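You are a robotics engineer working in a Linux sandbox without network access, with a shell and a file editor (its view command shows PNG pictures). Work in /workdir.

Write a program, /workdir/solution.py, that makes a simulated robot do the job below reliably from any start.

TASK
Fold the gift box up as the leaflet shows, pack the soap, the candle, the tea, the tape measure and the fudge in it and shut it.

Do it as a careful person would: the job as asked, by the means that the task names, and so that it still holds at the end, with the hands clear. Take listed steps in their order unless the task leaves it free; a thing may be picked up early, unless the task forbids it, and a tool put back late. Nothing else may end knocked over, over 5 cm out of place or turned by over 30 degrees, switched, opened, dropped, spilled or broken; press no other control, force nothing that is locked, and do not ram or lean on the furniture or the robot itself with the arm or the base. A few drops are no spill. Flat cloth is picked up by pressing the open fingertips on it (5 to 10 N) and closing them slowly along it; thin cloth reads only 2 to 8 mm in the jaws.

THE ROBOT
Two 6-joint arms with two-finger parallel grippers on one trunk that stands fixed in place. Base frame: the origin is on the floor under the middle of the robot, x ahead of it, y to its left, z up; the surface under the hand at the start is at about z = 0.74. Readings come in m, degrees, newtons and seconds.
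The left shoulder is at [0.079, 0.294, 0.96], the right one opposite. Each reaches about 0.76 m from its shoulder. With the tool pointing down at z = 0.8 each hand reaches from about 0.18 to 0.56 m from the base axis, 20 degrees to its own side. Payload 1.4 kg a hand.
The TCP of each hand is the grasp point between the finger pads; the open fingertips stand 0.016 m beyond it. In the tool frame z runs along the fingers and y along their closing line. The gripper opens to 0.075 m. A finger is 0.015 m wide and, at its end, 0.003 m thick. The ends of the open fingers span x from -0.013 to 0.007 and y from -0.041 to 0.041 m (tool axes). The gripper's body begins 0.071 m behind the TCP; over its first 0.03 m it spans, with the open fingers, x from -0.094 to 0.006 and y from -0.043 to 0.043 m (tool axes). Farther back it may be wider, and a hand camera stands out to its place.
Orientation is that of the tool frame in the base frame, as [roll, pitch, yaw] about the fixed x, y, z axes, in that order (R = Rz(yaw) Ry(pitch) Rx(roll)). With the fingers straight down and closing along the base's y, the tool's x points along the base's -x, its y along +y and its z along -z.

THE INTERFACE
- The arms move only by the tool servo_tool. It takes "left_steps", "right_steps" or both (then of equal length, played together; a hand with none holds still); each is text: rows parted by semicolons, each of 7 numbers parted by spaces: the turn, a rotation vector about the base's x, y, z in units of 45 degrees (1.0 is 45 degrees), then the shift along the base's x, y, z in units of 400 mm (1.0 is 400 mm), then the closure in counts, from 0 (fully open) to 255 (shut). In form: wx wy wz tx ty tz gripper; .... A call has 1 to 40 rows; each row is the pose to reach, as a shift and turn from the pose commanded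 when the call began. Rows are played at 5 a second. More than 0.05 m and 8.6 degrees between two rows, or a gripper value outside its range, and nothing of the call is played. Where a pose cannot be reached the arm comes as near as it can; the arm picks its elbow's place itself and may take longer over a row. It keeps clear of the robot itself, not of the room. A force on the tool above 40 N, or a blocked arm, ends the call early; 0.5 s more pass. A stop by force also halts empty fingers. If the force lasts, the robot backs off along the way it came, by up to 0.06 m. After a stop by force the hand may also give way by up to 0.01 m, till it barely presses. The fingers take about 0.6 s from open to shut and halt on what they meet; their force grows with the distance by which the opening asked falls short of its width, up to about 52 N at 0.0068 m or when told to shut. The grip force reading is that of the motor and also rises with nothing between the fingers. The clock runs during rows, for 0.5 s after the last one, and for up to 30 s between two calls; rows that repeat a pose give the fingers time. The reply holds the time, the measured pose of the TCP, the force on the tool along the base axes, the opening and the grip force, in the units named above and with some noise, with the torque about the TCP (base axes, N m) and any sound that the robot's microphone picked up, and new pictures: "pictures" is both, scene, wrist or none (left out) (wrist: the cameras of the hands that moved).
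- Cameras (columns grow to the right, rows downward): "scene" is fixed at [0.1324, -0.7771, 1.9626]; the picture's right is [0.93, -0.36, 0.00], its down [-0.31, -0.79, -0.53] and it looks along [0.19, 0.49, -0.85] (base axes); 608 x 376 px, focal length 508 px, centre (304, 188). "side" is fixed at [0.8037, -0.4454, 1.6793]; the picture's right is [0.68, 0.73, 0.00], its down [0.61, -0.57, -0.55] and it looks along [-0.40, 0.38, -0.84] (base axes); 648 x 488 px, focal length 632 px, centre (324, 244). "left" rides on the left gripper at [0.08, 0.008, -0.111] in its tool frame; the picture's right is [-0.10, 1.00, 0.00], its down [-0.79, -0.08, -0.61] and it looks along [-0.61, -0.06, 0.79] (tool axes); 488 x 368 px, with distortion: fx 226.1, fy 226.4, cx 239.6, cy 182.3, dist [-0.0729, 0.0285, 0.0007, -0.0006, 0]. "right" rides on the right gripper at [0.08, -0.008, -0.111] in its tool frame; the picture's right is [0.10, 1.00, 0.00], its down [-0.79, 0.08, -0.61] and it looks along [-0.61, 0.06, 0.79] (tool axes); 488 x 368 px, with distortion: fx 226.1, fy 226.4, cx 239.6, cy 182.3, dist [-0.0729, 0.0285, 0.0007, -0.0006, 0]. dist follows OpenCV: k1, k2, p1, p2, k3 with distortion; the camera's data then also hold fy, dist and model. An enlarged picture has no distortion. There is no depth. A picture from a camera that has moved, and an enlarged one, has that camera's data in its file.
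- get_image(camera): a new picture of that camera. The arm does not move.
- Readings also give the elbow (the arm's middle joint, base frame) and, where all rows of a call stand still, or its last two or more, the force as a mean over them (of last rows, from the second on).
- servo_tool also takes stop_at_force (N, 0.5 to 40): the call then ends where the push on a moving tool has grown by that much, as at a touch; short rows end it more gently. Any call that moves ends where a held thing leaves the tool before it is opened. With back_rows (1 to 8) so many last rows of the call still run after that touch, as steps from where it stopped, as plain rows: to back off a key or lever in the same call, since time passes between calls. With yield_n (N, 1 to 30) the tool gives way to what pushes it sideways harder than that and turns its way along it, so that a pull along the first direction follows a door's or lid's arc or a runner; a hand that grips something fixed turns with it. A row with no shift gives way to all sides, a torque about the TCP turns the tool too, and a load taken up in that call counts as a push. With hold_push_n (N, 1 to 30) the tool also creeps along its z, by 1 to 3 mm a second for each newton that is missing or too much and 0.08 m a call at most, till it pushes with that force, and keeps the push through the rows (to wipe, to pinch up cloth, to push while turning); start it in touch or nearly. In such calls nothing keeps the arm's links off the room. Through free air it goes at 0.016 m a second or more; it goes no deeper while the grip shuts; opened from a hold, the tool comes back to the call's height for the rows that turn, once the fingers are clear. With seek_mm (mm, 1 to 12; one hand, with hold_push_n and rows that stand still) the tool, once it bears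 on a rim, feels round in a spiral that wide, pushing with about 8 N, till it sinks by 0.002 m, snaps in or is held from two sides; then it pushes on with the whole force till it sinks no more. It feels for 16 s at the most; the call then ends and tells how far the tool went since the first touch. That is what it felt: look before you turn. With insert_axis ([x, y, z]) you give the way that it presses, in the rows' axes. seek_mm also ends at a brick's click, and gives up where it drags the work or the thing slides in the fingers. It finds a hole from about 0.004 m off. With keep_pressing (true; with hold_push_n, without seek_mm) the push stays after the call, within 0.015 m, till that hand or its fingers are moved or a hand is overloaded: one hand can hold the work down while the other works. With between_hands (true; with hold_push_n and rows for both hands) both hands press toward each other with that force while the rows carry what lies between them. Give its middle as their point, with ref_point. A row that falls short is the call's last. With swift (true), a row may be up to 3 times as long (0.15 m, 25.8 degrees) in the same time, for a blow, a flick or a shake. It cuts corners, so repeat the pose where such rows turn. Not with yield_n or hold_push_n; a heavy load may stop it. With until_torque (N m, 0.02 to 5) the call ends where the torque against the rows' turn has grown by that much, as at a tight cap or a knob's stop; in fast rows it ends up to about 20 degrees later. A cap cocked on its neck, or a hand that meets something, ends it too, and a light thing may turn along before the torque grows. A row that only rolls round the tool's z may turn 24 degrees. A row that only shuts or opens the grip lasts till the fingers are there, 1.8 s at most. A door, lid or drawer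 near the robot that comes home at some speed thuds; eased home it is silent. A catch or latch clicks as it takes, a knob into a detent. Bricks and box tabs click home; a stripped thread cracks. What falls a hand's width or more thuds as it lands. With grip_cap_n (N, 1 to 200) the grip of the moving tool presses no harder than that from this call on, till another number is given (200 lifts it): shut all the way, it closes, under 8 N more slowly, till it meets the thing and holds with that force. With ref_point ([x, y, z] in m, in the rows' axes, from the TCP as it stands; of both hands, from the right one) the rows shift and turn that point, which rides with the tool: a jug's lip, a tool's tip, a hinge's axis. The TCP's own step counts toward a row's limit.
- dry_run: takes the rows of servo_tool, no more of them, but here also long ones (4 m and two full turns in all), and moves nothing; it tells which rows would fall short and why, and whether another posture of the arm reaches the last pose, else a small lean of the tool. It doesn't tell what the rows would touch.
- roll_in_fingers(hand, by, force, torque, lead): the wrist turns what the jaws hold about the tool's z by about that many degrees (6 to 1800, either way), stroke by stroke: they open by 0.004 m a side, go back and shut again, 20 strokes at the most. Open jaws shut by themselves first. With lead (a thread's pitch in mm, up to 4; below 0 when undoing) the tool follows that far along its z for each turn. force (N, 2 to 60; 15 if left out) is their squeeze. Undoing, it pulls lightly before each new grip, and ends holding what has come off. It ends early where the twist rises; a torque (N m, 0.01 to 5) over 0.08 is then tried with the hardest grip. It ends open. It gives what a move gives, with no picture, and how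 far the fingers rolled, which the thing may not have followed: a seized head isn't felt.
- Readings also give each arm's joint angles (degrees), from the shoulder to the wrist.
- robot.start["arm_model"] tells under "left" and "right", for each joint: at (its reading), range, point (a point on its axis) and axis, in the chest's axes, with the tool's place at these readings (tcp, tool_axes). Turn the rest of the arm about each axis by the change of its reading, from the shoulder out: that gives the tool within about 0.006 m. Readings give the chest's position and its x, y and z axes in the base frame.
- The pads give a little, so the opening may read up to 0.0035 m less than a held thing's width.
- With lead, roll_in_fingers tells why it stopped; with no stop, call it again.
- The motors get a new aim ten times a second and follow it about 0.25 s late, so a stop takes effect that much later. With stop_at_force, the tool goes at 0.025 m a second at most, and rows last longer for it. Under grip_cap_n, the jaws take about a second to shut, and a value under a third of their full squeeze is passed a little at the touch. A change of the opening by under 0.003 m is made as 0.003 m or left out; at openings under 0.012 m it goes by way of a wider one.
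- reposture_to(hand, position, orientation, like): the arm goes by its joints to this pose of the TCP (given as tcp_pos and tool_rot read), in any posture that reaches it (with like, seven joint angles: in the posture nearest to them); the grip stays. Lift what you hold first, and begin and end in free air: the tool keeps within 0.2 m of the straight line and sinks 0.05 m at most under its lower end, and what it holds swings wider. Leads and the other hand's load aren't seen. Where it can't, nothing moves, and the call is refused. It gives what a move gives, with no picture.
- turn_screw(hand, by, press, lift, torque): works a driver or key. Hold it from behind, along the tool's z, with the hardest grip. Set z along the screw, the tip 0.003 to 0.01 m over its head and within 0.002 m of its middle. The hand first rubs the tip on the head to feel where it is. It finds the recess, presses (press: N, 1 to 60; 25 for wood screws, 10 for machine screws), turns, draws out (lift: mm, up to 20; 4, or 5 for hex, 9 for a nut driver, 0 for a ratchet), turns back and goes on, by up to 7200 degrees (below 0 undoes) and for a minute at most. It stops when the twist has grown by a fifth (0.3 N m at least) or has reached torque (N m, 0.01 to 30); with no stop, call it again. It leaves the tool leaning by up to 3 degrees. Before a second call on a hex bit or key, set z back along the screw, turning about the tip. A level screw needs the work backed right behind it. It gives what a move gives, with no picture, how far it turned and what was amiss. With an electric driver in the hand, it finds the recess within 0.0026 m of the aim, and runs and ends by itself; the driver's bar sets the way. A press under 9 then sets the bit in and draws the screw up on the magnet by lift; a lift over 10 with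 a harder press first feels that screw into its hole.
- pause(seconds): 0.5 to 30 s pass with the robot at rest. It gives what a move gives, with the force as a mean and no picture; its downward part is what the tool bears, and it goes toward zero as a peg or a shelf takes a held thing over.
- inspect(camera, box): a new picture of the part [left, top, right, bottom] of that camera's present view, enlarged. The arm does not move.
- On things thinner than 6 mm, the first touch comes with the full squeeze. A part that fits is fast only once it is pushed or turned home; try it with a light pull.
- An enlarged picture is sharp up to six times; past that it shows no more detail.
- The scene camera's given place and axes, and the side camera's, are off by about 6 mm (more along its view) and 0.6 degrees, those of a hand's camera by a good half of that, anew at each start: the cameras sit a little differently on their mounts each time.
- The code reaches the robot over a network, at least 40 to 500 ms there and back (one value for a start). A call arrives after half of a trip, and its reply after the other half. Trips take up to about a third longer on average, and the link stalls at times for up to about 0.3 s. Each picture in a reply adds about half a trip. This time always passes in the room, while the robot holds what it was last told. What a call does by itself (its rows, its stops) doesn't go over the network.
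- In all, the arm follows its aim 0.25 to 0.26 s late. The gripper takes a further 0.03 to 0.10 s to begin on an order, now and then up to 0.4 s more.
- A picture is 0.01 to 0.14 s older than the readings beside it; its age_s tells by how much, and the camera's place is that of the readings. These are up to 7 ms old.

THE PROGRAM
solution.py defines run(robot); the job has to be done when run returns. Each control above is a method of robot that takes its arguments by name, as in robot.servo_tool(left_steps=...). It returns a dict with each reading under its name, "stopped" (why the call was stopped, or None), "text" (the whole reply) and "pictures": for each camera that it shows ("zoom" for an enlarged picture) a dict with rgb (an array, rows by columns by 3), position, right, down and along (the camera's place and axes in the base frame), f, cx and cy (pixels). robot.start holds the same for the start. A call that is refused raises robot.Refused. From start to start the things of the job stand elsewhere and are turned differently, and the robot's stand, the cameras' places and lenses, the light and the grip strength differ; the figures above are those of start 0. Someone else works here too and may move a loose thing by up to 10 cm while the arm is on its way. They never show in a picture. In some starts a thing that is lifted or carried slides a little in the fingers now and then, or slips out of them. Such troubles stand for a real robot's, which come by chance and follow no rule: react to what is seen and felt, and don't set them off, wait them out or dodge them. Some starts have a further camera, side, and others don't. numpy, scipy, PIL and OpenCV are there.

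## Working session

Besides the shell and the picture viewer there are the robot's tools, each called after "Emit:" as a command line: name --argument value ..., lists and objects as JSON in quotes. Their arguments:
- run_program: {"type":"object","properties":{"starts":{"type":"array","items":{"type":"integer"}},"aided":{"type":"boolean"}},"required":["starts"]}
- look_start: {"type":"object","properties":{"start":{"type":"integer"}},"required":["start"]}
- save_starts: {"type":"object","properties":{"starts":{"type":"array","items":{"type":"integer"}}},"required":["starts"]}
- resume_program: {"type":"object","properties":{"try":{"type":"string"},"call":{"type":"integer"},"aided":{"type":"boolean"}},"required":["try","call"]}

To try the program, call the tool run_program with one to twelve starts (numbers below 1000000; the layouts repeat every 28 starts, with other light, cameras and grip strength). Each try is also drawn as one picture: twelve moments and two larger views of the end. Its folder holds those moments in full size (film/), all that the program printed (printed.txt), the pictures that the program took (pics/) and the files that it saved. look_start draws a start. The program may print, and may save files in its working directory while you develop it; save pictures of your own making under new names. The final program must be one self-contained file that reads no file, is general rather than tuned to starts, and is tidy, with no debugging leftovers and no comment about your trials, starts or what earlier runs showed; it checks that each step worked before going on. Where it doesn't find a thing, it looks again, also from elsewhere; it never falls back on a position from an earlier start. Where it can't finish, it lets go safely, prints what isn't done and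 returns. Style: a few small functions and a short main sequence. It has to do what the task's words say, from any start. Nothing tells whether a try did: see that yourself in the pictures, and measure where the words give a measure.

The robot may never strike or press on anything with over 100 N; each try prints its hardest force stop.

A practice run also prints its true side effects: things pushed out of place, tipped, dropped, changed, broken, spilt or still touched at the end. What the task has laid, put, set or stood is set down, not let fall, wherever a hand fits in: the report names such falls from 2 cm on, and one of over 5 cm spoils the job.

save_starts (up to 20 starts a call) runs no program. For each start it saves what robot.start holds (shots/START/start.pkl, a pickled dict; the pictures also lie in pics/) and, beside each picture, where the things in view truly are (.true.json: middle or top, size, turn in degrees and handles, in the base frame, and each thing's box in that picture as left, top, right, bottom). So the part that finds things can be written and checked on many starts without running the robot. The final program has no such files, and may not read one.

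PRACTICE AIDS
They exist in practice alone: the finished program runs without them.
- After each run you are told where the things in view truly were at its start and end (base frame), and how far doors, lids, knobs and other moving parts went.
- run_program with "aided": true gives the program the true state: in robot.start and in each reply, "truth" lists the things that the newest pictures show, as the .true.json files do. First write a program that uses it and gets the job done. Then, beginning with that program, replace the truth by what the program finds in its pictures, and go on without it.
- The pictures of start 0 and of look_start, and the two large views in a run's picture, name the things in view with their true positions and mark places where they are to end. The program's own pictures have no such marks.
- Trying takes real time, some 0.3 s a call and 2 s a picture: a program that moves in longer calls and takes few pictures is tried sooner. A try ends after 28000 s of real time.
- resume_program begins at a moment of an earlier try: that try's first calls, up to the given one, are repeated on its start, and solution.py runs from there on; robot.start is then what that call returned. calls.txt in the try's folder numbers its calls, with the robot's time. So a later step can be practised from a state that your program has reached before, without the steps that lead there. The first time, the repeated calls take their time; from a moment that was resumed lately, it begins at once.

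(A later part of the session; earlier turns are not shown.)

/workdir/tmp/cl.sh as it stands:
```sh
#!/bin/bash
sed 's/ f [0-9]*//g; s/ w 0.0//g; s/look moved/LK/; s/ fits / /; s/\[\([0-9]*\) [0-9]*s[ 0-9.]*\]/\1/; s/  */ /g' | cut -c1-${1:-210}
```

```bash
cd /workdir; cat dev/pack.py dev/things.py; cat mk.py tmp/e_all.py; grep -n "def expect" -A32 dev/sight.py
```

```text
# ---------------------------------------------------------------- moving the things

LOW_HOLD = .008


def grips(name, slants, skews=(0,), shifts=(0,)):
    """Fingertip poses in a thing's frame, across its narrow side, and how much each is worth less."""
    turn, slant, skew, back = (a.ravel() for a in np.meshgrid(np.arange(0, 360, THINGS[name].alike), slants, skews, shifts))
    G = spin('z', turn) @ shift(-back, 0, LOW_HOLD + abs(slant) * 1e-4) @ spin('z', skew) @ spin('y', -slant) @ DOWN
    return G, abs(slant) * .1 + abs(skew) * .2 + back * 200


def free_of_others(job, name, T, width):
    """Whether the fingers, open so wide, miss the other things."""
    P = apply(T, [(x, y * (width / 2 + .004), 0) for x in (-.015, .006) for y in (1, -1)])
    free = np.ones(T.shape[:-2], bool)
    for other, place in job.things.items():
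        if other != name:
            free &= (abs(apply(inv(place), P)[..., :2]) > np.array([THINGS[other].length, THINGS[other].width]) / 2 + .002).any(-1).all(-1)
    return free


def opening_for(job, name):
    """How wide to open the jaws round a thing: in the box there is little room."""
    return THINGS[name].width + .013 if floor_under(job, job.things[name]) else WIDE


def picking(job, name, hand, G):
    T, width, card = job.things[name] @ G, opening_for(job, name), apply(job.box, rim(job.angles, .01))
    free = free_of_others(job, name, T, width - .005) & [clear_of_box(P, width, card) > .001 for P in T]
    return np.min([ease(job, hand, P, WIDE) for P in (T, T @ shift(z=-.08), shift(z=.06) @ T)], 0) - 10 * ~free


def plan_carry(job, name, places, worth, G, cost):
    """The best score, hand, grip and place to take a thing to."""
    found = []
    for hand in SIDE:
        pick = picking(job, name, hand, G)
        for k in np.flatnonzero(pick > 1):
            put = np.minimum(ease(job, hand, places @ G[k], .06), ease(job, hand, shift(z=.06) @ places @ G[k], .06))
            score = np.where(put > 3, np.minimum(np.minimum(put, pick[k]), 12) - cost[k] + worth, -99)
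            found.append((score.max(), hand, G[k], places[score.argmax()]))
    return max(found, key=lambda f: f[0], default=(-99, None, None, None))


def reach_for(job, name, hand, G):
    """Bring the open hand over a thing and look. True if it lies about where the grip was planned for."""
    before = job.things[name]
    rest(job, OTHER[hand])
    travel(job, hand, before @ G @ shift(z=-.08), WIDE)
    return look_for(job, name, hand) and (apart(before, job.things[name]) < (.012, .17)).all()


def carry(job, name, hand, G, place, height):
    """Take a thing to a place, with the fingertips so high on the way. True if it was set down there."""
    thing, arm, done = THINGS[name], job.arms[hand], False
    if not reach_for(job, name, hand, G):
        return False
    T = shift(z=floor_under(job, job.things[name])) @ job.things[name] @ G
    try:
        job.move(hand, T @ shift(z=-.045), T, step=.012, width=opening_for(job, name), hold=1)
        job.grip(hand, 0, 7, grip_cap_n=thing.squeeze)
        note(job, 'picked ' + name)
        if abs(job.opening(hand) - thing.width) < .01:
            x, _, z = (inv(T) @ arm.tip())[:3, 3]
            job.move(hand, shift(z=height) @ T, step=.015)
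            T = place @ G @ shift(x, 0, z)
            travel(job, hand, shift(z=height) @ T, height=height)
            job.move(hand, shift(z=.026) @ T, step=.012)
            job.settle(hand); note(job, 'above')
            job.move(hand, T, step=.006, hold=1); note(job, 'down')
            job.things[name], done = planar(*place[:2, 3], heading(place)), True
    except Trouble as trouble:
        log('trying again:', str(trouble)[:60])
        if not arm.width and not isinstance(trouble, Slipped):
            with contextlib.suppress(Trouble):
                job.move(hand, shift(z=T[2, 3] - arm.goal[2, 3]) @ arm.goal, step=.006)
    job.grip(hand, min(WIDE, max(job.opening(hand), thing.width - .002) + .008), 4, grip_cap_n=200)
    out = arm.goal @ shift(z=-.025)
    job.move(hand, out, shift(z=max(0, .09 - out[2, 3])) @ out, step=.012)
    look_for(job, name, hand)
    return done


def way_to_draw(job, name, hand):
    """The shift that brings a thing nearer to a shoulder without meeting anything."""
    centre = job.things[name][:3, 3]
    pulls = apply(spin('z', bearing(hand, centre) + np.arange(-45, 46, 15)), (-.08, 0, 0))
    others = np.vstack([apply(job.box, rim(job.angles))] + [apply(T, THINGS[other].outline()) for other, T in job.things.items() if other != name])
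    gaps = norm((centre + pulls)[:, None] - others).min(-1) - THINGS[name].radius
    return pulls[np.argmax(gaps.clip(max=.01) - .5 * norm(centre + pulls - SHOULDER[hand]))]


def pad_on_top(job, name, hand, pull):
    """A pose of the outstretched, rolled hand in which the upper finger's pad lies on a thing and the lower finger hangs beside it."""
    thing, place = THINGS[name], job.things[name]
    half = np.array([thing.length, thing.width]) / 2

    def beside(P):
        P = abs(apply(inv(place), P.reshape(-1, 3))[:, :2]).reshape(*P.shape[:-1], 2) - half + thing.corners.max()
        return norm(P.clip(0)) + P.max(-1).clip(max=0) - thing.corners.max()
    x, y, lean, roll = (a.ravel() for a in np.meshgrid(*np.linspace(-half, half, 15).T, np.arange(44, 63, 3), (-55, -45, -35, 35, 45, 55)))
    pad = apply(place, vec(x, y, HEIGHT))
    T = pose(pad) @ spin('z', bearing(hand, place[:3, 3])) @ spin('y', -lean) @ spin('z', roll) @ DOWN
    half_gap = shift(y=-.015 * np.sign(T[:, 2, 1]))
    lower = apply(T @ half_gap @ half_gap, [(0, 0, 0), (-.008, 0, -.01), (-.015, 0, -.02)])
    fits = (beside(pad) < -.007) & (beside(pad + .014 * pull / norm(pull)) < 0) & ((beside(lower) > .007) & (lower[..., 2] > .002)).all(-1)
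    T, pad, lean = (T @ half_gap)[fits], pad[fits], lean[fits]
    bare = copy.copy(job)
    bare.things = {other: P for other, P in job.things.items() if other != name}
    score = np.min([ease(bare, hand, pose(d) @ T) for d in (np.zeros(3), pull, (0, 0, .04))], 0)
    if not (score > 0).any():
        raise Trouble('the %s is out of reach' % name)
    k = np.argmax(score.clip(max=4) - 99 * (score < 0) - .05 * lean - 1000 * norm(np.cross(pad - place[:3, 3], pull)) + RANDOM.uniform(0, job.mishaps, len(T)))
    log('draw', name, 'score %.1f' % score[k], I_(pull * 1000), I_(apply(inv(place), pad[k]) * 1000), lean[k], roll[fits][k])
    return T[k]


def draw_nearer(job, name):
    """Pull a thing that no grip reaches toward the robot."""
    centre = job.things[name][:3, 3]
    hand = min(SIDE, key=lambda hand: norm(SHOULDER[hand] - centre))
    pull = way_to_draw(job, name, hand)
    T = pad_on_top(job, name, hand, pull)
    if reach_for(job, name, hand, inv(job.things[name]) @ shift(z=.02) @ T):
        T = pose(job.things[name][:3, 3] - centre) @ T
        job.move(hand, shift(z=.03) @ T, shift(z=.01) @ T, step=.012, width=.03, hold=1)
        job.settle(hand)
        job.press(hand, T, down(4)); note(job, 'on top')
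        job.move(hand, pose(pull) @ T, step=.006, push=down(4) + np.r_[25 * pull, 0, 0, 0]); note(job, 'drawn')
        job.things[name] = pose(pull) @ job.things[name]
        job.move(hand, shift(z=.04) @ job.arms[hand].goal, shift(z=.04) @ job.arms[hand].goal @ shift(z=-.04), step=.012)
        job.grip(hand, WIDE, 1)
        look_for(job, name, hand)
        job.mishaps = (job.mishaps + 1) * int(norm(job.things[name][:3, 3] - centre) < .015)


def parking(job, name):
    """Places at the table's ends, and what each is worth."""
    x, y, turn = (a.ravel() for a in np.meshgrid(job.edge + np.arange(.06, .34, .015), [.44, .47, .5, .53, .56], np.arange(-60, 300, 30)))
    y = y * np.sign(job.things[name][1, 3])
    P = planar(x, y, turn)
    free = (off_leaflet(job, P[:, :3, 3]) > .1) & (y > job.ends[0] + .06) & (y < job.ends[1] - .06) & (np.hypot(x - .06, abs(y) - .3) < .53)
    free &= norm(P[:, None, :3, 3] - apply(job.box, rim(job.angles))).min(-1) > .06
    for other, place in job.things.items():
        if other != name:
            free &= norm(P[:, :2, 3] - place[:2, 3]) > .092
    way = np.degrees(np.arctan2(abs(y) - .3, x - .06)) * np.sign(y)
    return P[free], (60 * (abs(y) - .53) - 30 * (x - job.edge) - .05 * abs(wrap(turn - way, 180)))[free]


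def clear_table(job):
    """Put the things at the table's ends, where they are in easy reach and out of the blank's way."""
    left = [name for name in THINGS if abs(job.things[name][1, 3]) < .485
            or max(picking(job, name, hand, grips(name, (0, 8, 16))[0]).max() for hand in SIDE) < 8]
    for _ in range(16):
        if not left:
            return look_at_box(job, job.front)
        left.sort(key=lambda name: -abs(job.things[name][1, 3]))
        for name in left:
            score, hand, G, place = plan_carry(job, name, *parking(job, name), *grips(name, (-10, 0, 10, 20, 30, 40, 48), (-25, 0, 25), (0, .012)))
            if score > -50:
                log('park', name, hand, '%.1f' % score, I_(place[:2, 3] * 1000))
                if carry(job, name, hand, G, place, .045):
                    left.remove(name)
                break
        else:
            draw_nearer(job, left[0])
    raise Trouble('the things cannot be cleared away')


def in_box(job, name, slack=0.):
    """Whether a thing lies in the box, clear of where the lid's wings and flap go."""
    P = apply(inv(job.box) @ job.things[name], THINGS[name].outline())
    return (abs(P[:, :2] - (0, .005)) < (.079 + slack, .084 + slack)).all()


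def placings(job, name):
    """The ways to put a thing in its slot, held so that it can also be picked up."""
    x, y, turn, lean = THINGS[name].slot
    slot = shift(x, y, CARD) @ spin('z', turn) @ shift(z=.001 * (lean != 0) + LOW_HOLD) @ spin('x', lean) @ shift(z=-LOW_HOLD)
    ways = []
    for hand, slant in itertools.product(SIDE, (-8, 0, 8, 16, 24)):
        G, cost = grips(name, [slant])
        pick = picking(job, name, hand, G)
        for flip in (0, 180) * int(pick.max() > 3):
            T = slot @ spin('z', flip) @ G[0]
            ways.append(Way(hand, np.array([T, shift(z=.07) @ T]), .06, cost[0] + max(0, 10 - pick.max()), grip=G[pick.argmax()]))
    return ways


def pack(job, name):
    for tries in range(6):
        way, = arrange(job, lambda: [placings(job, name)], lambda: [placings(job, other) for other in job.things if not in_box(job, other)])
        carry(job, name, way.hand, way.grip, way.poses(job.box)[0] @ inv(way.grip), .072)
        look_at_box(job, way.hand)
        T = inv(job.box) @ job.things[name]; log('placed', name, I_(T[:2, 3] * 1000), '%.0f' % heading(T), 'slot', THINGS[name].slot, in_box(job, name))
        if in_box(job, name, .003 * tries):
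            return
    raise Trouble('the %s is not in the box' % name)


def pack_all(job):
    for name in list(job.things):
        pack(job, name)
        del job.things[name]


# ---------------------------------------------------------------- the things to pack

HEIGHT = .02


class Thing:
    """Size, corner radii, turn of symmetry, the top's colour against the wood's, grip force, and the place in the box with the hand's lean there."""

    def __init__(self, length, width, corners, alike, colour, squeeze, slot, border=0., bright=0.):
        self.length, self.width, self.corners, self.alike = length, width, np.broadcast_to(corners, 4), alike
        self.colour, self.squeeze, self.slot, self.border, self.bright = colour, squeeze, slot, border, bright
        self.radius = norm(self.outline()).max()

    def outline(self, grown=0., z=0.):
        """Evenly spaced points round the thing, so far outside it."""
        arcs = [shift(x * (self.length / 2 - r), y * (self.width / 2 - r)) @ spin('z', 90 * k + np.arange(0, 91, 30)) @ shift(r)
                for k, ((x, y), r) in enumerate(zip(((1, 1), (-1, 1), (-1, -1), (1, -1)), self.corners))]
        P = np.concatenate(arcs + arcs[:1])[:17, :2, 3]
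        run = np.r_[0, np.cumsum(norm(np.diff(P, axis=0)))]
        return vec(*(np.interp(np.linspace(0, run[-1], 32, endpoint=False), run, c) * (1 + 2 * grown / size) for c, size in zip(P.T, (self.length, self.width))), z)


THINGS = {'tape measure': Thing(.05, .048, (.02, .01, .004, .012), 90, (.04, -.85, .1, .5), 14, (.048, .003, 0, 0)),
          'candle': Thing(.054, .054, .027, 15, (-.15, .26, .09, .075), 14, (.007, .051, 90, 0), border=.004, bright=.95),
          'fudge': Thing(.072, .036, .001, 180, (.7, .22, .45, .25), 6, (.036, -.051, 0, -7)),
          'tea': Thing(.066, .048, .001, 180, (-.15, .14, .085, .07), 10, (-.04, -.045, 0, -7), bright=.85),
          'soap': Thing(.07, .045, .001, 180, (-.04, .55, .13, .18), 12, (-.049, .02, 90, 7), bright=.6)}
"""mk.py [RUN:CALL_OR_STAGE[:STAGE_DONE] ...]"""
import sys, glob, base64, pickle, re
parts = open('/workdir/parts.txt').read().split()
src = ''.join(open('/workdir/' + p).read() for p in parts)
res = {}
for a in sys.argv[1:]:
    a = a.split(':')
    f = glob.glob('/workdir/runs/%s*/cp_%s.pkl' % (a[0], a[1]))[0]
    b = open(f, 'rb').read(); n = pickle.loads(b)[0]
    t = [float(l.split()[1]) for l in open(f.rsplit('/', 1)[0] + '/calls.txt') if l.split()[0] == str(n)][0]
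    res[t] = (a[-1], base64.b64encode(b).decode())
    print('resume', f.split('/')[3], 'call', n, 't', t)
open('/workdir/solution.py', 'w').write(src + '\nRESUME = %r\n' % (res,))


def run(robot):
    stages(robot, ALL)
178:    def expect(self, box, angles, slid):
179-        """Start from this guess at the box. What is known of the robot stays as it is."""
180-        self.x[BOX] = *box[:2, 3], heading(box)
181-        self.x[ANGLES] = [(angles['WT'] + angles['IW']) / 2 if name == 'IW' else angles[name] for name in NAMES]
182-        self.P, self.expected = np.diag(SPREAD ** 2) * 1e-4, self.x.copy()
183-        self.loosen(BOX, (slid, slid, 250 * slid))
184-        self.loosen(ANGLES, [0 if name in ('base', 'WT') else 2 if name in RANGE else 4 for name in NAMES])
185-
186-    def likeliest(self, view, box, states):
187-        """Of these sets of angles, the one that a picture belies least."""
188-        X = []
189-        for angles in states:
190-            self.expect(box, angles, .01)
191-            X.append(self.x.copy())
192-        view.x = self.x
193-        counts = self.mismatch(view, np.array(X), ['LF']); log('  lid', I_(counts))
194-        return states[counts.argmin()]
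195-
196-    def follow(self, views, turned):
197-        """Fit the box by the panels that were left alone, find the turned ones, given with their former angles, and fit it all together."""
198-        P = self.P.copy()
199-        for view in views:
200-            self.absorb(view, [part for name in turned for part in family(name)])
201-        P[BOX, BOX] = np.diag([.003, .003, 1]) ** 2
202-        for _ in range(3):
203-            for name in [*turned, *turned][:2 * len(turned) - 1]:
204-                self.scan(views, name, turned[name])
205-            self.P = P.copy()
206-            fits, belied = self.counts = sum(self.absorb(view) for view in views)
207-            turned = {name: angle for name, angle, good, bad in zip(NAMES, self.x[ANGLES], fits, belied) if bad > 4 + good / 3 and name not in ('base', 'WT')}
208-            if not turned:
209-                break
210-        return fits.sum(), belied.sum()
```

```bash
cd /workdir; cat tmp/lg.sh; for s in 3 8 10; do echo "=== $s"; tmp/lg.sh 088_start$s pack 150 | head -34; done
```

```text
#!/bin/bash
# lg.sh RUN FROM_STAGE [width] [last n]
sed -n "/CHECKPOINT $2/,\$p" /workdir/runs/$1/out.txt | sed 's/ f [0-9]*//g; s/ w 0.0//g; s/look moved/LK/; s/inside/in/; s/ fits / /; s/\[\([0-9]*\) [0-9]*s[ 0-9.]*\]/\1/; s/  */ /g' | grep -v '^ File\|^trying' | awk '/ LK |^spot|^drag|^lead|CHECK|TROUBLE/{if (l!="") print l; l=""; print; next} {l=l " ;" $0} END {print l}' | cut -c1-${3:-260} | tail -${4:-1000}
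=== 3
CHECKPOINT pack 686
spot [0.373 0.011] -172 score 12.0 (here -99.0)
lead 11/11 by left 85,50,30
 ;689 led | l 70,105,24 d 2,-3,-7 F 2,-2,0 w 1.9
692 LK -4,-0,-1 429/39 err -2,-0,0.4 RBE=92.1(-3.5) LBE=90.8(-5.2)
 ;lift (0, -30) 63 ;696 holds wall IW=91.4 | l 5,-92,18 d 5,-4,-9 F -1,0,10 w 9.0 ;700 lifted LF=65.5 LID=13.8 | l 5,-92,18 d 5,-4,-9 F -1,1,9 w 9.0
706 LK 2,-5,-0 465/16 err 0,-0,0.4 LID=-1.0(+3.1)
 ;lift (0, -30) 63 ;711 holds wall | l 5,-90,20 d 5,-2,-7 F -2,0,10 w 9.0 ;715 lifted LID=12.2 | l 6,-90,20 d 6,-2,-7 F -0,-0,10 w 9.0
721 LK 2,-3,-1 462/12 err 1,-0,0.4 LID=-1.6(+3.2)
 ;lift (0, -15) 54 ;726 holds wall WT=88.4 | l 6,-90,19 d 6,-2,-8 F -3,1,10 w 9.0 ;730 lifted LF=64.6 LID=8.4 | l 6,-89,19 d 6,-1,-8 F -2,1,12 w 9.0
736 LK -2,-1,-0 501/11 err -1,-1,0.6 LID=-1.5(+3.1)
 ;lift (0, -30) 63 ;741 holds wall IW=92.2 | l 6,-90,19 d 6,-2,-8 F -0,-0,8 w 9.0 ;745 lifted LF=65.4 LID=10.6 | l 5,-90,20 d 5,-2,-7 F -0,-1,9 w 9.0
751 LK 3,-2,-0 477/15 err 1,0,0.5 IW=89.6(+0.0) LID=-1.5(+2.9)
 ;lift (0, -15) 54 ;756 holds wall IW=92.3 RBE=90.8 | l 4,-90,21 d 4,-2,-6 F -1,-0,8 w 9.0 ;760 lifted LID=8.1 | l 4,-91,20 d 4,-3,-7 F 0,1,10 w 9.0
766 LK -2,-3,-0 493/12 err -2,0,0.3 IW=89.6(+0.0) LID=-1.4(+3.0)
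 ;lift (0, -15) 54 ;771 holds wall IW=92.5 RBE=89.8 | l 5,-91,19 d 5,-3,-8 F -2,-0,10 w 9.0 ;775 lifted LID=8.2 | l 5,-90,19 d 5,-2,-8 F 1,-0,10 w 9.0
781 LK 0,-2,0 491/10 err -1,0,0.2 IW=89.6(+0.1) LID=-1.3(+3.0)
 ;lift (0, -30) 54 ;786 holds wall IW=92.5 RBE=88.8 | l 6,-90,19 d 6,-2,-8 F -0,-0,10 w 9.0 ;790 lifted LF=64.5 LID=8.7 | l 6,-89,20 d 6,-1,-7 F 0,-1,
796 LK 2,-2,-0 467/14 err 1,-1,0.3 IW=89.6(+0.1) LID=-1.3(+3.3)
 ;AGAIN the lid does not stay shut
802 LK -0,-1,-0 350/16 err 1,-2,0.7
 ;lift (0, -15) 54 ;806 holds wall IW=92.6 RBE=87.8 | l 5,-91,20 d 5,-3,-7 F -1,1,8 w 9.0 ;810 lifted LID=8.3 | l 5,-90,20 d 5,-2,-7 F 0,-1,10 w 9.0
816 LK -1,-2,-0 488/13 err -1,0,0.4 IW=89.6(+0.1) LID=-1.3(+2.9)
 ;lift (0, -15) 54 ;821 holds wall IW=92.9 WT=87.7 | l 5,-90,19 d 5,-2,-8 F -1,0,9 w 9.0 ;825 lifted LID=8.6 | l 5,-90,20 d 5,-2,-7 F -1,-1,10 w 9.0
831 LK 0,-2,0 503/13 err -1,-0,0.5 IW=89.6(+0.2) LID=-1.3(+3.0)
 ;lift (0, -15) 54 ;836 holds wall IW=93.2 | l 6,-89,19 d 6,-1,-8 F -3,1,9 w 9.0 ;840 lifted LID=8.6 | l 7,-89,18 d 7,-1,-9 F -0,0,10 w 9.0
846 LK 0,-1,0 494/14 err -1,-0,0.3 IW=89.6(+0.2) LID=-1.3(+3.0)
 ;lift (0, -15) 54 ;851 holds wall IW=93.2 | l 7,-92,18 d 7,-4,-9 F 0,1,8 w 9.0 ;855 lifted LF=63.6 LID=8.4 | l 7,-91,18 d 7,-3,-9 F 1,-1,10 w 9.0
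861 LK -0,-3,0 492/15 err -1,-0,0.3 IW=89.6(+0.3) LID=-1.2(+3.0)
 ;lift (0, -15) 54 ;866 holds wall IW=93.2 | l 6,-90,19 d 6,-2,-8 F -1,-1,8 w 9.0 ;870 lifted LF=64.4 LID=8.6 | l 6,-89,19 d 6,-1,-8 F -1,-0,10 w 9.0
876 LK 0,-2,0 496/13 err -1,-0,0.3 IW=89.5(+0.3) LID=-1.2(+3.1)
 ;lift (0, -30) 63 ;881 holds wall IW=93.7 WT=86.9 | l 5,-90,21 d 5,-2,-6 F -1,2,8 w 9.0 ;885 lifted LF=65.5 LID=10.9 | l 4,-90,21 d 4,-2,-6 F 0,-1,11
891 LK 3,-3,-1 469/15 err 1,0,0.4 IW=89.5(+0.3) LID=-1.3(+3.1)
 ;lift (0, -15) 54 ;896 holds wall IW=93.7 | l 6,-91,18 d 6,-3,-9 F -0,-1,9 w 9.0 ;900 lifted LID=7.5 | l 6,-90,19 d 6,-2,-8 F -0,-0,9 w 9.0
=== 8
CHECKPOINT pack 681
spot [ 0.415 -0.014] 172 score 12.0 (here -0.7)
lead 11/11 by left 85,50,30
 ;684 led RS=91.5 | l 73,96,29 d -6,-2,-1 F 1,-1,-1 w 2.2
687 LK -10,7,-1 449/8 err -2,1,-0.6
 ;lift (0, -15) 54 ;691 holds wall IW=90.7 | l 2,-88,25 d 2,0,-2 F -3,0,12 w 9.0 ;695 lifted LF=53.5 LID=38.2 | l 3,-88,25 d 3,0,-2 F 0,-1,10 w 9.0
701 LK 3,2,-1 396/4 err 1,-0,-0.5 LF=58.0(+1.2) LID=13.3(-6.6)!
 ;lift (0, -15) 54 ;706 holds wall IW=91.7 WT=88.9 | l 1,-87,26 d 1,1,-1 F -1,1,10 w 9.0 ;710 lifted LF=53.3 LID=41.8 | l 1,-87,27 d 1,1,-0 F -1,1,11 
716 LK 1,5,-0 388/5 err 1,-0,-0.3 LF=55.8(+2.6) IW=89.6(+0.3) LID=14.9(-8.5)!
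 ;lift (0, 0) 45 ;721 holds wall IW=92.3 WT=88.2 | l 2,-88,27 d 2,0,0 F -0,0,9 w 9.0 ;725 lifted LF=51.3 LID=34.6 | l 3,-88,27 d 3,0,-0 F 2,-1,10 w 9.
731 LK -2,3,-0 385/44 err 0,-0,-0.5 LF=55.3(+1.3) FW=89.4(-3.6) IW=89.5(+0.4) LID=14.4(-5.8)
 ;lift (0, 0) 45 ;736 holds wall IW=93.5 WT=87.1 | l 3,-86,26 d 3,2,-1 F -1,-0,9 w 9.0 ;740 lifted LF=49.6 LID=34.3 | l 3,-86,26 d 3,2,-1 F 1,0,10 w 9
746 LK -1,5,-0 376/57 err -0,-0,-0.6 LF=53.5(+1.4) FW=89.4(-3.8) IW=89.6(+0.4) LID=14.4(-6.8)!
 ;lift (0, 0) 45 ;751 holds wall IW=93.8 | l 1,-87,27 d 1,1,-0 F -2,1,12 w 9.0 ;755 lifted LF=49.3 LID=33.5 | l 0,-87,27 d 0,1,0 F -1,1,11 w 9.0
761 LK -1,3,-0 391/75 err -0,-1,-0.6 LF=53.4(+1.1) FW=89.4(-3.8) IW=89.5(+0.5) LID=14.7(-7.0)!
 ;lift (0, -15) 63 ;766 holds wall IW=94.6 WT=86.0 | l 1,-85,27 d 1,3,-0 F 1,-1,9 w 9.0 ;770 lifted LF=47.1 LID=47.5 | l 2,-85,26 d 2,3,-1 F 2,-1,9 w 
776 LK 2,6,-1 359/9 err 2,-0,-0.6 LF=53.1(+2.5) FW=89.4(-3.3) IW=89.5(+0.6) LID=16.5(-10.3)!
 ;sweep (180, 0) tuck (0, -30) ;BEFORE SWEEP 776 ;780 holds wall IW=94.8 | l 1,-86,27 d 1,2,-0 F -1,0,11 w 9.0 ; NOTE 782 stopped in row 8 (right hand
789 LK -2,4,-0 303/3 err 0,0,-0.3 LF=53.1(+4.6) LID=16.5(-11.3)! LLW=93.6(-3.1)
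 ;{'LF': 53.1, 'RLW': 91.6, 'LID': 16.5, 'LLW': 93.6} ;AGAIN the lid does not stay shut
794 LK -0,0,0 303/6 err 0,0,-0.3 LF=53.1(+7.7)! LID=16.5(-10.3)! LLW=93.6(-3.1)
 ;sweep (180, 0) tuck (0, -30) ;BEFORE SWEEP 794 ;798 holds wall BW=4.5 WT=85.1 | l 2,-87,26 d 2,1,-1 F -1,-0,10 w 9.0 ;801 swept FW=90.3 LID=81.4 RLW
833 LK 11,-141,6 268/12 err -1,-1,0.1
 ;{} ;sweep (270, 0) tuck (0, -15) ;BEFORE SWEEP 835 ;839 holds wall BW=4.5 IW=95.6 LBE=90.4 LID=41.4 RBE=90.3 | l 3,-85,25 d 3,3,-2 F 0,0,9 w 9.0 ;84
856 LK 1,5,-0 220/66 UNSURE err -0,-1,-0.2
 ;{} ;sweep (270, 0) tuck (0, -15) ;BEFORE SWEEP 858 ;861 swept BW=9.1 LBE=92.2 LID=74.5 LLW=93.7 RBE=103.0 RLW=91.9 ;862 swept BW=-0.0 LID=85.4 | r 2
872 LK 0,0,-0 250/48 err 0,-1,-0.4
 ;{} ;AGAIN the lid does not stay shut ; unsure 249 54
878 LK -0,-0,0 259/49 err -0,-1,-0.4
 ;sweep (270, 15) tuck (0, -15) ;BEFORE SWEEP 878 ;882 holds wall BW=5.1 FW=89.4 IW=94.7 | l 25,-134,9 d 25,-46,-18 F -0,-0,1 ;885 swept LF=69.7 LID=7
917 LK -10,-97,0 223/54 UNSURE err -1,-1,0.1
 ;{} ;sweep (270, 30) tuck (0, -30) ;BEFORE SWEEP 919 ;923 holds wall BW=1.7 LID=26.1 | l 20,-126,12 d 20,-38,-15 F 0,-0,0 ;926 swept LF=72.3 LID=60.4
956 LK 6,-27,-4 227/42 err -1,-1,-0.3
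 ;{} ;sweep (270, 30) tuck (0, -15) ;BEFORE SWEEP 958 ;962 holds wall BW=3.5 | l 20,-125,11 d 20,-37,-16 F 0,-0,0 ;965 swept LID=60.5 | l 22,-126,9 d 
=== 10
CHECKPOINT pack 698
 ;lift (0, -15) 45 ;702 holds wall IW=90.9 | l 2,-85,25 d 2,3,-2 F -0,-1,10 w 8.8 ;706 lifted LF=63.3 LID=13.8 | l 2,-85,25 d 2,3,-2 F 0,0,10 w 8.8
712 LK -1,3,0 293/3 err -3,-1,0.3 LID=-1.6(+5.4)
 ;lift (0, -15) 45 ;717 holds wall IW=92.3 WT=88.3 | l 3,-86,24 d 3,2,-3 F 2,-1,9 w 8.8 ;721 lifted LF=62.2 LID=12.0 | l 2,-86,25 d 2,2,-2 F 2,1,10 w 
727 LK 1,2,0 302/6 err -2,-1,0.4 IW=89.6(+0.4) LID=-1.0(+4.6)
 ;lift (0, -15) 45 ;732 holds wall IW=93.3 WT=87.2 | l 1,-86,26 d 1,2,-1 F -2,-1,11 w 8.8 ;736 lifted LF=63.0 LID=11.2 | l 0,-86,26 d 0,2,-1 F 1,0,10 
742 LK -2,3,-1 278/6 err -3,0,-0.0 IW=89.5(+0.5) LF=62.7(-4.2) LID=-1.8(+6.3)!
 ;lift (0, -15) 54 ;747 holds wall IW=94.3 WT=86.3 | l -0,-86,27 d -0,2,0 F -0,-1,10 w 9.0 ;751 lifted LID=12.4 | l -1,-86,27 d -1,2,0 F 1,-1,11 w 9.0
757 LK -1,3,-0 288/7 err -4,-0,-0.2 IW=89.6(+0.4) LF=63.1(-4.5) LID=-1.6(+5.9)
 ;lift (0, -15) 54 ;762 holds wall IW=94.7 | l 1,-86,26 d 1,2,-1 F 0,-1,9 w 8.8 ;766 lifted LID=11.0 | l 1,-86,27 d 1,2,-0 F 2,-1,10 w 8.8
772 LK -0,3,-0 301/6 err -4,0,-0.0 LF=62.4(-3.0) IW=89.6(+0.5) LID=-1.4(+5.3)
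 ;lift (0, -15) 54 ;777 holds wall IW=95.1 WT=85.5 | l -1,-86,28 d -1,2,1 F 1,0,10 w 9.0 ;781 lifted LID=11.2 | l -1,-85,27 d -1,3,0 F 2,-1,11 w 9.0
787 LK -0,3,-1 312/5 err -3,-0,0.0 LF=62.4(-3.1) IW=89.6(+0.5) LID=-1.4(+5.3)
 ;lift (0, -15) 54 ;792 holds wall IW=95.7 WT=84.8 | l 2,-86,26 d 2,2,-1 F -1,-0,11 w 8.8 ;796 lifted LID=10.9 | l 2,-86,26 d 2,2,-1 F 0,-0,11 w 8.8
802 LK 0,3,-0 307/8 err -3,-0,0.3 IW=89.6(+0.4) LF=62.3(-3.2) LID=-1.4(+5.6)
 ;AGAIN the lid does not stay shut
808 LK 1,-0,0 253/2 err -2,-0,-0.2 LF=62.3(-3.3)
 ;lift (0, -15) 54 ;812 holds wall IW=96.4 WT=84.1 | l 3,-86,25 d 3,2,-2 F 0,-1,11 w 8.8 ;816 lifted LID=9.8 | l 3,-86,25 d 3,2,-2 F 2,0,11 w 8.8
822 LK -2,4,-0 297/6 err -3,0,0.3 IW=89.5(+0.5) LID=-1.0(+4.1)
 ;lift (0, -15) 54 ;827 holds wall IW=97.0 | l 3,-87,26 d 3,1,-1 F 1,-0,10 w 8.8 ;831 lifted LID=10.4 | l 2,-86,26 d 2,2,-1 F 2,-1,10 w 8.8
837 LK -0,4,-0 307/5 err -3,0,0.2 IW=89.5(+0.5) LID=-1.1(+5.2)
spot [ 0.428 -0.013] 180 score 12.0 (here 9.1)
lead 11/11 by left 86,50,30
 ;841 led BW=14.4 IW=96.1 RS=90.4 WT=83.0 | l 78,64,28 d -4,1,-2 F 3,-2,-0 w 2.2
844 LK -5,3,-1 331/3 err -1,1,0.6 BW=14.4(-3.0) IW=89.5(+0.5)
 ;lift (0, -30) 63 ;848 holds wall IW=97.2 | l 3,-88,24 d 3,0,-3 F -0,-1,9 w 8.8 ;852 lifted LF=63.4 LID=11.5 | l 2,-87,25 d 2,1,-2 F 1,-1,11 w 8.8
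858 LK 1,1,-1 294/3 err -1,0,0.4 IW=89.5(+0.5) LID=-1.2(+4.8)
 ;lift (0, -30) 63 ;863 holds wall IW=97.3 | l 1,-86,26 d 1,2,-1 F -1,0,11 w 8.8 ;867 lifted LID=10.8 | l 1,-86,26 d 1,2,-1 F 1,0,12 w 8.8
873 LK 0,3,-1 335/5 err -2,-0,0.2 IW=89.6(+0.5) LID=-1.1(+4.4)
 ;lift (0, -30) 63 ;878 holds wall IW=97.6 | l 2,-86,26 d 2,2,-1 F -0,-0,9 w 8.8 ;882 lifted LF=64.7 LID=10.2 | l 2,-85,26 d 2,3,-1 F -0,0,11 w 8.8
888 LK 2,4,-1 329/7 err -0,0,0.4 IW=89.5(+0.5) LID=-1.4(+5.2)
 ;lift (0, -30) 63 ;893 holds wall IW=97.7 LBE=90.7 | l 3,-86,26 d 3,2,-1 F 1,-0,8 w 8.8 ;897 lifted LF=65.7 LID=10.7 | l 3,-85,26 d 3,3,-1 F 2,-1,10 
903 LK -0,3,-1 340/5 err -1,-0,0.4 IW=89.5(+0.5) LID=-1.1(+4.9)
 ;sweep (180, 15) tuck (0, -30) ;BEFORE SWEEP 903 ;907 holds wall IW=97.8 | l 2,-86,26 d 2,2,-1 F 1,-1,9 w 8.8 ;910 swept LF=64.9 LID=21.3 | l 3,-86,2
```

```bash
cd /workdir; sed -n '/BEFORE SWEEP 776/,/BEFORE SWEEP 835/p' runs/088_start8/out.txt | tmp/cl.sh 330 | head -40; echo; echo ==== 9; sed -n '/^\[773/,$p' runs/088_start9/out.txt | grep -v "holds wall\|lifted\|^lift" | cut -c1-190 | head -50
```

```text
BEFORE SWEEP 776
780 holds wall IW=94.8 | l 1,-86,27 d 1,2,-0 F -1,0,11 w 9.0
 NOTE 782 stopped in row 8 (right hand): LIMIT at 40 N [-1.5, 1.6, 2.4] [-0.8, -0.3, 0.5]
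trying again: stopped in row 8 (right hand): the force on the tool passed 
 lid 7926,9545,16599,24485,23733
789 LK -2,4,-0 303/3 err 0,0,-0.3 LF=53.1(+4.6) LID=16.5(-11.3)! LLW=93.6(-3.1)
{'LF': 53.1, 'RLW': 91.6, 'LID': 16.5, 'LLW': 93.6}
AGAIN the lid does not stay shut
794 LK -0,0,0 303/6 err 0,0,-0.3 LF=53.1(+7.7)! LID=16.5(-10.3)! LLW=93.6(-3.1)
sweep (180, 0) tuck (0, -30)
BEFORE SWEEP 794
798 holds wall BW=4.5 WT=85.1 | l 2,-87,26 d 2,1,-1 F -1,-0,10 w 9.0
801 swept FW=90.3 LID=81.4 RLW=92.5 | l 2,-88,27 d 2,0,-0 F -2,-0,11 w 9.0
805 swept BW=27.6 LBE=91.2 LID=82.9 RBE=95.0 RLW=93.4 | r 7,39,85 d 7,11,-8 F -1,1,2
807 taken over BW=19.0 LF=107.8 LID=87.1 RBE=91.1 RLW=92.1 | l 8,-88,87 d 8,-14,-7 F -2,1,0 w 74.9 | r 5,44,79 d 5,17,-14 F -0,3,1
811 key 0 BW=1.0 LF=68.5 LID=45.6 | l 6,-62,80 d 6,-7,-7 F 3,-2,-0 w 74.9 | r -4,105,32 d -4,7,-0 F 3,3,2
812 key 1 BW=3.8 LID=49.1 | l 17,-4,71 d 17,28,-9 F 2,-2,0 w 74.9 | r -5,82,39 d -5,-16,7 F 1,2,1
813 key 2 LID=50.3 | l 15,1,72 d 15,34,-8 F 1,-5,1 w 74.6 | r -5,78,41 d -5,-20,9 F 1,3,-0
814 key 3 BW=2.5 LID=52.7 | l 14,4,64 d 14,40,2 F -2,-2,1 w 74.9 | r -5,76,42 d -5,-22,10 F 0,3,0
817 key 4 LID=48.7 | l 17,-53,45 d 17,-12,-18 F -2,-0,-0 w 74.9 | r -11,94,34 d -11,-4,2 F 0,-1,0
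820 key 5 | l 24,-66,35 d 24,-15,-27 F 1,-2,0 w 74.9 | r -11,95,34 d -11,-3,2 F -1,0,1
821 key 6 | l 30,-72,22 d 30,-20,-32 F -1,0,1 w 74.9 | r -10,95,33 d -10,-3,1 F 1,-1,1
822 key 7 LID=47.9 RS=90.8 | l 30,-72,21 d 30,-20,-32 F -0,1,5 w 74.9 | r -10,96,33 d -10,-2,1 F 0,1,1
825 up | r -9,96,33 d -9,-2,1 F 0,0,0
 lid 19367,17127,11497,19302,19504
 unsure 86 115
833 LK 11,-141,6 268/12 err -1,-1,0.1
{}
sweep (270, 0) tuck (0, -15)
BEFORE SWEEP 835

==== 9
[773 1817s 0.4] look moved 1,-3,-0 fits 347/6 err 1,-1,-0.3
placed soap -50,21 -89 slot (-0.049, 0.02, 90, 7) True
CHECKPOINT pack 773
spot [0.422 0.037] 180 score 12.0 (here -4.4)
lead 11/11 by left 87,50,30
[776 1833s] led  | l 76,89,29 d -2,-1,-1 F 2,-1,0 w 2.1 f 54
[779 1835s 1.2] look moved -5,8,-1 fits 266/42 err -1,4,0.4 FW=89.4(-3.9)
[793 1870s 0.4] look moved 4,-2,-1 fits 285/14 err 2,-0,-0.0 LF=63.7(-2.6) LID=-1.1(+5.3)
[808 1905s 0.4] look moved 2,5,-0 fits 265/18 err 3,-0,0.2 IW=89.6(-0.5) LID=-1.1(+5.0)
[823 1939s 0.9] look moved -5,4,-1 fits 219/32 err -2,0,0.2 IW=89.6(-0.5) LID=-1.2(+3.8) LLW=89.5(+8.1)!
[838 1974s 1.1] look moved 0,6,-1 fits 217/30 err -4,0,0.1 IW=89.6(-0.5) LID=-0.9(+3.2) LLW=89.5(+8.0)!
[853 2008s 1.0] look moved -1,3,0 fits 232/40 err -5,-1,0.2 IW=89.6(-0.5) LID=-1.2(+3.9) LLW=89.5(+7.5)!
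[868 2043s 1.2] look moved 2,5,-0 fits 230/35 err -3,-0,0.2 LF=63.7(-3.1) IW=89.5(-0.5) LID=-1.3(+4.4) LLW=89.4(+7.5)!
  unsure 214 44
[887 2085s 2.6] look moved -1,5,-0 fits 250/15 err -4,0,-0.1 LF=63.0(-3.9)
AGAIN the lid does not stay shut
[889 2085s 1.2] look moved 0,-0,0 fits 246/22 err -4,-0,-0.0 LF=63.0(-3.3) RLW=89.3(-3.5)
sweep (270, 30) tuck (0, -15)
BEFORE SWEEP 889
[896 2116s] swept FW=90.5 LID=19.8 | l 4,-98,27 d 4,-10,0 F -0,-3,10 w 9.0 f 37
[900 2128s] swept BW=90.5 LID=58.3 | r -2,25,90 d -2,-3,-2 F -0,-0,3 w 0.0 f 41
  NOTE 901 stopped in row 19 (left hand): the arm was blocked (arm near the other arm); the commanded pose is now the measured one [2.2, -0.1, 1.4] [-1.4, -1.0, 0.3]
trying again: stopped in row 19 (left hand): the arm was blocked (arm near
  lid 25716,10985,10448,12585,10635
[908 2147s 0.7] look moved -1,-12,-1 fits 105/11 err -2,-1,-0.9
{}
sweep (270, 0) tuck (0, -15)
BEFORE SWEEP 911
[918 2175s] swept LID=46.3 | l 9,-87,29 d 9,1,2 F 1,0,9 w 9.0 f 36
[922 2186s] swept BW=90.5 LID=62.3 | r 2,22,93 d 2,-6,-0 F -1,-1,2 w 0.0 f 42
  NOTE 923 left hand out of reach, approached as far as the arm can: row 19 (row 19: the arm would meet the other arm; short by 0.005 m and 1.0 degrees) [3.3, -0.2, 0.5] [-0.5, -0.1, 0.8]
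  NOTE 923 stopped in row 19 (left hand): the arm was blocked (arm near the other arm); the commanded pose is now the measured one [3.3, -0.2, 0.5] [-0.5, -0.1, 0.8]
trying again: stopped in row 19 (left hand): the arm was blocked (arm near
  lid 23486,8659,14219,15614,11554
[930 2208s 0.7] look moved 1,2,-0 fits 162/6 err -1,-2,0.0 LF=62.9(-6.8)!
{'LF': 62.9}
sweep (270, 0) tuck (0, -15)
BEFORE SWEEP 932
[939 2235s] swept LID=50.2 | l 9,-87,27 d 9,1,-0 F -2,1,10 w 9.0 f 37
[943 2247s] swept BW=90.1 LID=63.1 | r 2,23,91 d 2,-4,-1 F -0,0,2 w 0.0 f 42
  NOTE 944 stopped in row 19 (left hand): the arm was blocked (arm near the other arm); the commanded pose is now the measured one [2.6, 0.0, 0.8] [0.0, -0.9, -0.1]
trying again: stopped in row 19 (left hand): the arm was blocked (arm near
  lid 23127,8698,14324,15737,11320
[951 2269s 0.8] look moved 2,4,-0 fits 173/8 err -0,0,-0.4 LF=62.7(-9.3)!
{'LF': 62.7}
AGAIN the lid does not stay shut
[955 2269s 0.7] look moved -0,0,0 fits 184/7 err -0,0,-0.2 LF=62.7(-10.0)!
sweep (180, 15) tuck (0, -15)
BEFORE SWEEP 955
[962 2295s] swept LID=47.7 | l 9,-87,26 d 9,1,-1 F -1,1,10 w 9.0 f 37
```

```bash
cd /workdir; for s in 1 13 4; do echo "=== $s"; sed -n '/CHECKPOINT pack/,$p' runs/088_start$s/out.txt | grep -v "holds wall\|^lift \|BEFORE\|^  lid\|^{}" | tmp/cl.sh 130 | head -16; done; ls runs/088_start8 | grep -v cp_
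```

```text
=== 1
CHECKPOINT pack 822
830 lifted LF=62.9 LID=13.7 | l 2,-87,25 d 2,1,-2 F -1,-1,10 w 8.8
836 LK 0,3,-0 337/29 err 0,-1,-0.0 IW=89.5(+0.5) LID=-1.6(+5.5)
845 lifted LID=12.4 | l 2,-84,25 d 2,4,-2 F 1,1,10 w 8.8
851 LK 0,7,-0 335/26 err -0,-0,-0.3 IW=89.5(+0.5) LID=-1.3(+5.1)
860 lifted LF=63.8 LID=11.4 | l 2,-85,25 d 2,3,-2 F 0,-0,10 w 8.8
866 LK 1,6,-1 339/26 err 0,-1,-0.3 IW=89.5(+0.4) LID=-1.8(+5.6)
875 lifted LID=11.0 | l 3,-85,24 d 3,3,-3 F 2,-0,10 w 8.8
881 LK 0,6,-0 341/26 err 0,-1,-0.2 IW=89.5(+0.4) LID=-1.7(+5.5)
spot [ 0.406 -0.063] 180 score 12.0 (here 8.1)
lead 11/11 by left 88,50,30
885 led BW=8.6 IW=98.2 | l 49,87,29 d 6,1,-2 F 3,-3,-0 w 2.1
888 LK 5,1,-1 367/5 err -0,1,-0.4 BW=8.6(-3.3) IW=89.6(+0.4)
896 lifted LF=62.1 LID=12.7 | l 2,-88,25 d 2,0,-2 F -0,0,11 w 8.8
902 LK 1,3,-1 278/4 err -0,-1,-0.2 IW=89.5(+0.4) LID=-1.3(+5.1)
911 lifted LF=63.0 LID=11.8 | l 1,-86,26 d 1,2,-1 F 2,-0,10 w 8.8
=== 13
CHECKPOINT pack 828
spot [ 0.42 -0.012] 0 score 12.0 (here 1.6)
lead 11/11 by left -87,-50,30
831 led | l -96,-9,28 d -1,2,-3 F 1,-3,-3 w 2.2
834 LK -2,6,1 347/13 err -1,1,0.8 LBE=89.7(+4.4)
843 lifted LF=61.9 LID=14.0 | r -4,-84,25 d -4,4,-2 F -1,0,9 w 8.8
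849 LK -4,7,1 339/18 err -3,2,0.8 LID=-0.9(+4.6)
858 lifted LF=63.2 LID=9.2 | r -3,-87,25 d -3,1,-2 F 1,-1,10 w 8.8
864 LK -1,3,1 340/18 err -3,1,0.7 IW=89.6(+1.0) LID=-1.3(+4.8) RLW=91.6(-3.0)
873 lifted LID=8.5 | r -2,-88,24 d -2,-0,-3 F -2,-0,9 w 8.8
879 LK 0,1,0 342/20 err -2,0,0.9 IW=89.6(+0.9) LID=-1.1(+4.8) RLW=91.6(-3.1)
888 lifted LF=64.4 LID=8.7 | r -2,-89,24 d -2,-1,-3 F -0,0,10 w 8.8
894 LK -1,0,0 332/17 err -3,1,0.8 IW=89.6(+1.0) LID=-1.2(+4.8) RLW=91.6(-3.1)
903 lifted LID=8.4 | r -5,-89,23 d -5,-1,-4 F 1,-0,10 w 8.8
909 LK -0,0,0 326/17 err -2,1,0.7 IW=89.5(+1.0) LID=-1.1(+5.0) RLW=91.6(-3.1)
918 lifted LID=6.6 | r -4,-86,23 d -4,2,-4 F 1,-0,9 w 8.8
=== 4
CHECKPOINT pack 743
spot [0.39 0.012] 180 score 11.8 (here -99.0)
lead 11/11 by left 87,50,30
746 led IW=98.2 | l 78,91,27 d -1,0,-4 F 2,-2,0 w 2.2
749 LK -1,3,-2 295/39 err 2,3,0.4 RBE=90.1(+5.9) RS=90.0(+20.2)! RFE=89.6(+8.7)! IW=89.5(-0.0)
757 lifted IW=98.3 LF=57.0 LID=13.4 WT=82.2 | l 4,-88,24 d 4,0,-3 F -0,-1,12 w 8.8
763 LK -1,-1,1 240/29 err 1,-2,0.9 IW=89.5(-0.0) RFE=89.6(+9.7)! LID=-1.5(+3.0) LLW=88.5(-3.8)
772 lifted LID=11.9 | l 7,-84,24 d 7,4,-3 F 1,-2,10 w 8.8
778 LK -1,4,1 233/20 err 0,-2,0.7 IW=89.5(+0.0) RFE=89.6(+9.7)! LID=-1.5(+5.6) LLW=88.5(-5.3)
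787 lifted LF=55.5 LID=11.4 | l 7,-83,25 d 7,5,-2 F 1,-2,10 w 8.9
793 LK -1,5,1 240/19 err 1,-1,0.9 IW=89.5(+0.0) LF=57.8(-2.9) RFE=89.6(+10.3)! LID=-1.5(+6.3)! LLW=88.5(-4.4)
802 lifted LF=55.4 LID=10.2 | l 7,-84,25 d 7,4,-2 F 1,-0,12 w 8.9
808 LK 0,4,0 239/15 err 1,-1,0.6 IW=89.6(+0.1) RFE=89.6(+10.3)! LID=-1.6(+5.5) LLW=88.4(-5.0)
817 lifted LID=11.6 | l 5,-84,24 d 5,4,-3 F 1,-0,10 w 8.9
823 LK -1,3,0 219/9 err 1,-1,0.6 LF=56.6(-4.1) IW=89.5(+0.1) RFE=89.6(+10.3)! LID=-1.7(+6.1)! LLW=88.4(-3.9)
832 lifted LF=52.5 LID=10.6 | l 7,-83,25 d 7,5,-2 F -1,-1,12 w 8.9
calls.txt
film
film.png
out.txt
pics
printed.txt
sheet.png
solution.py
views.pkl
```

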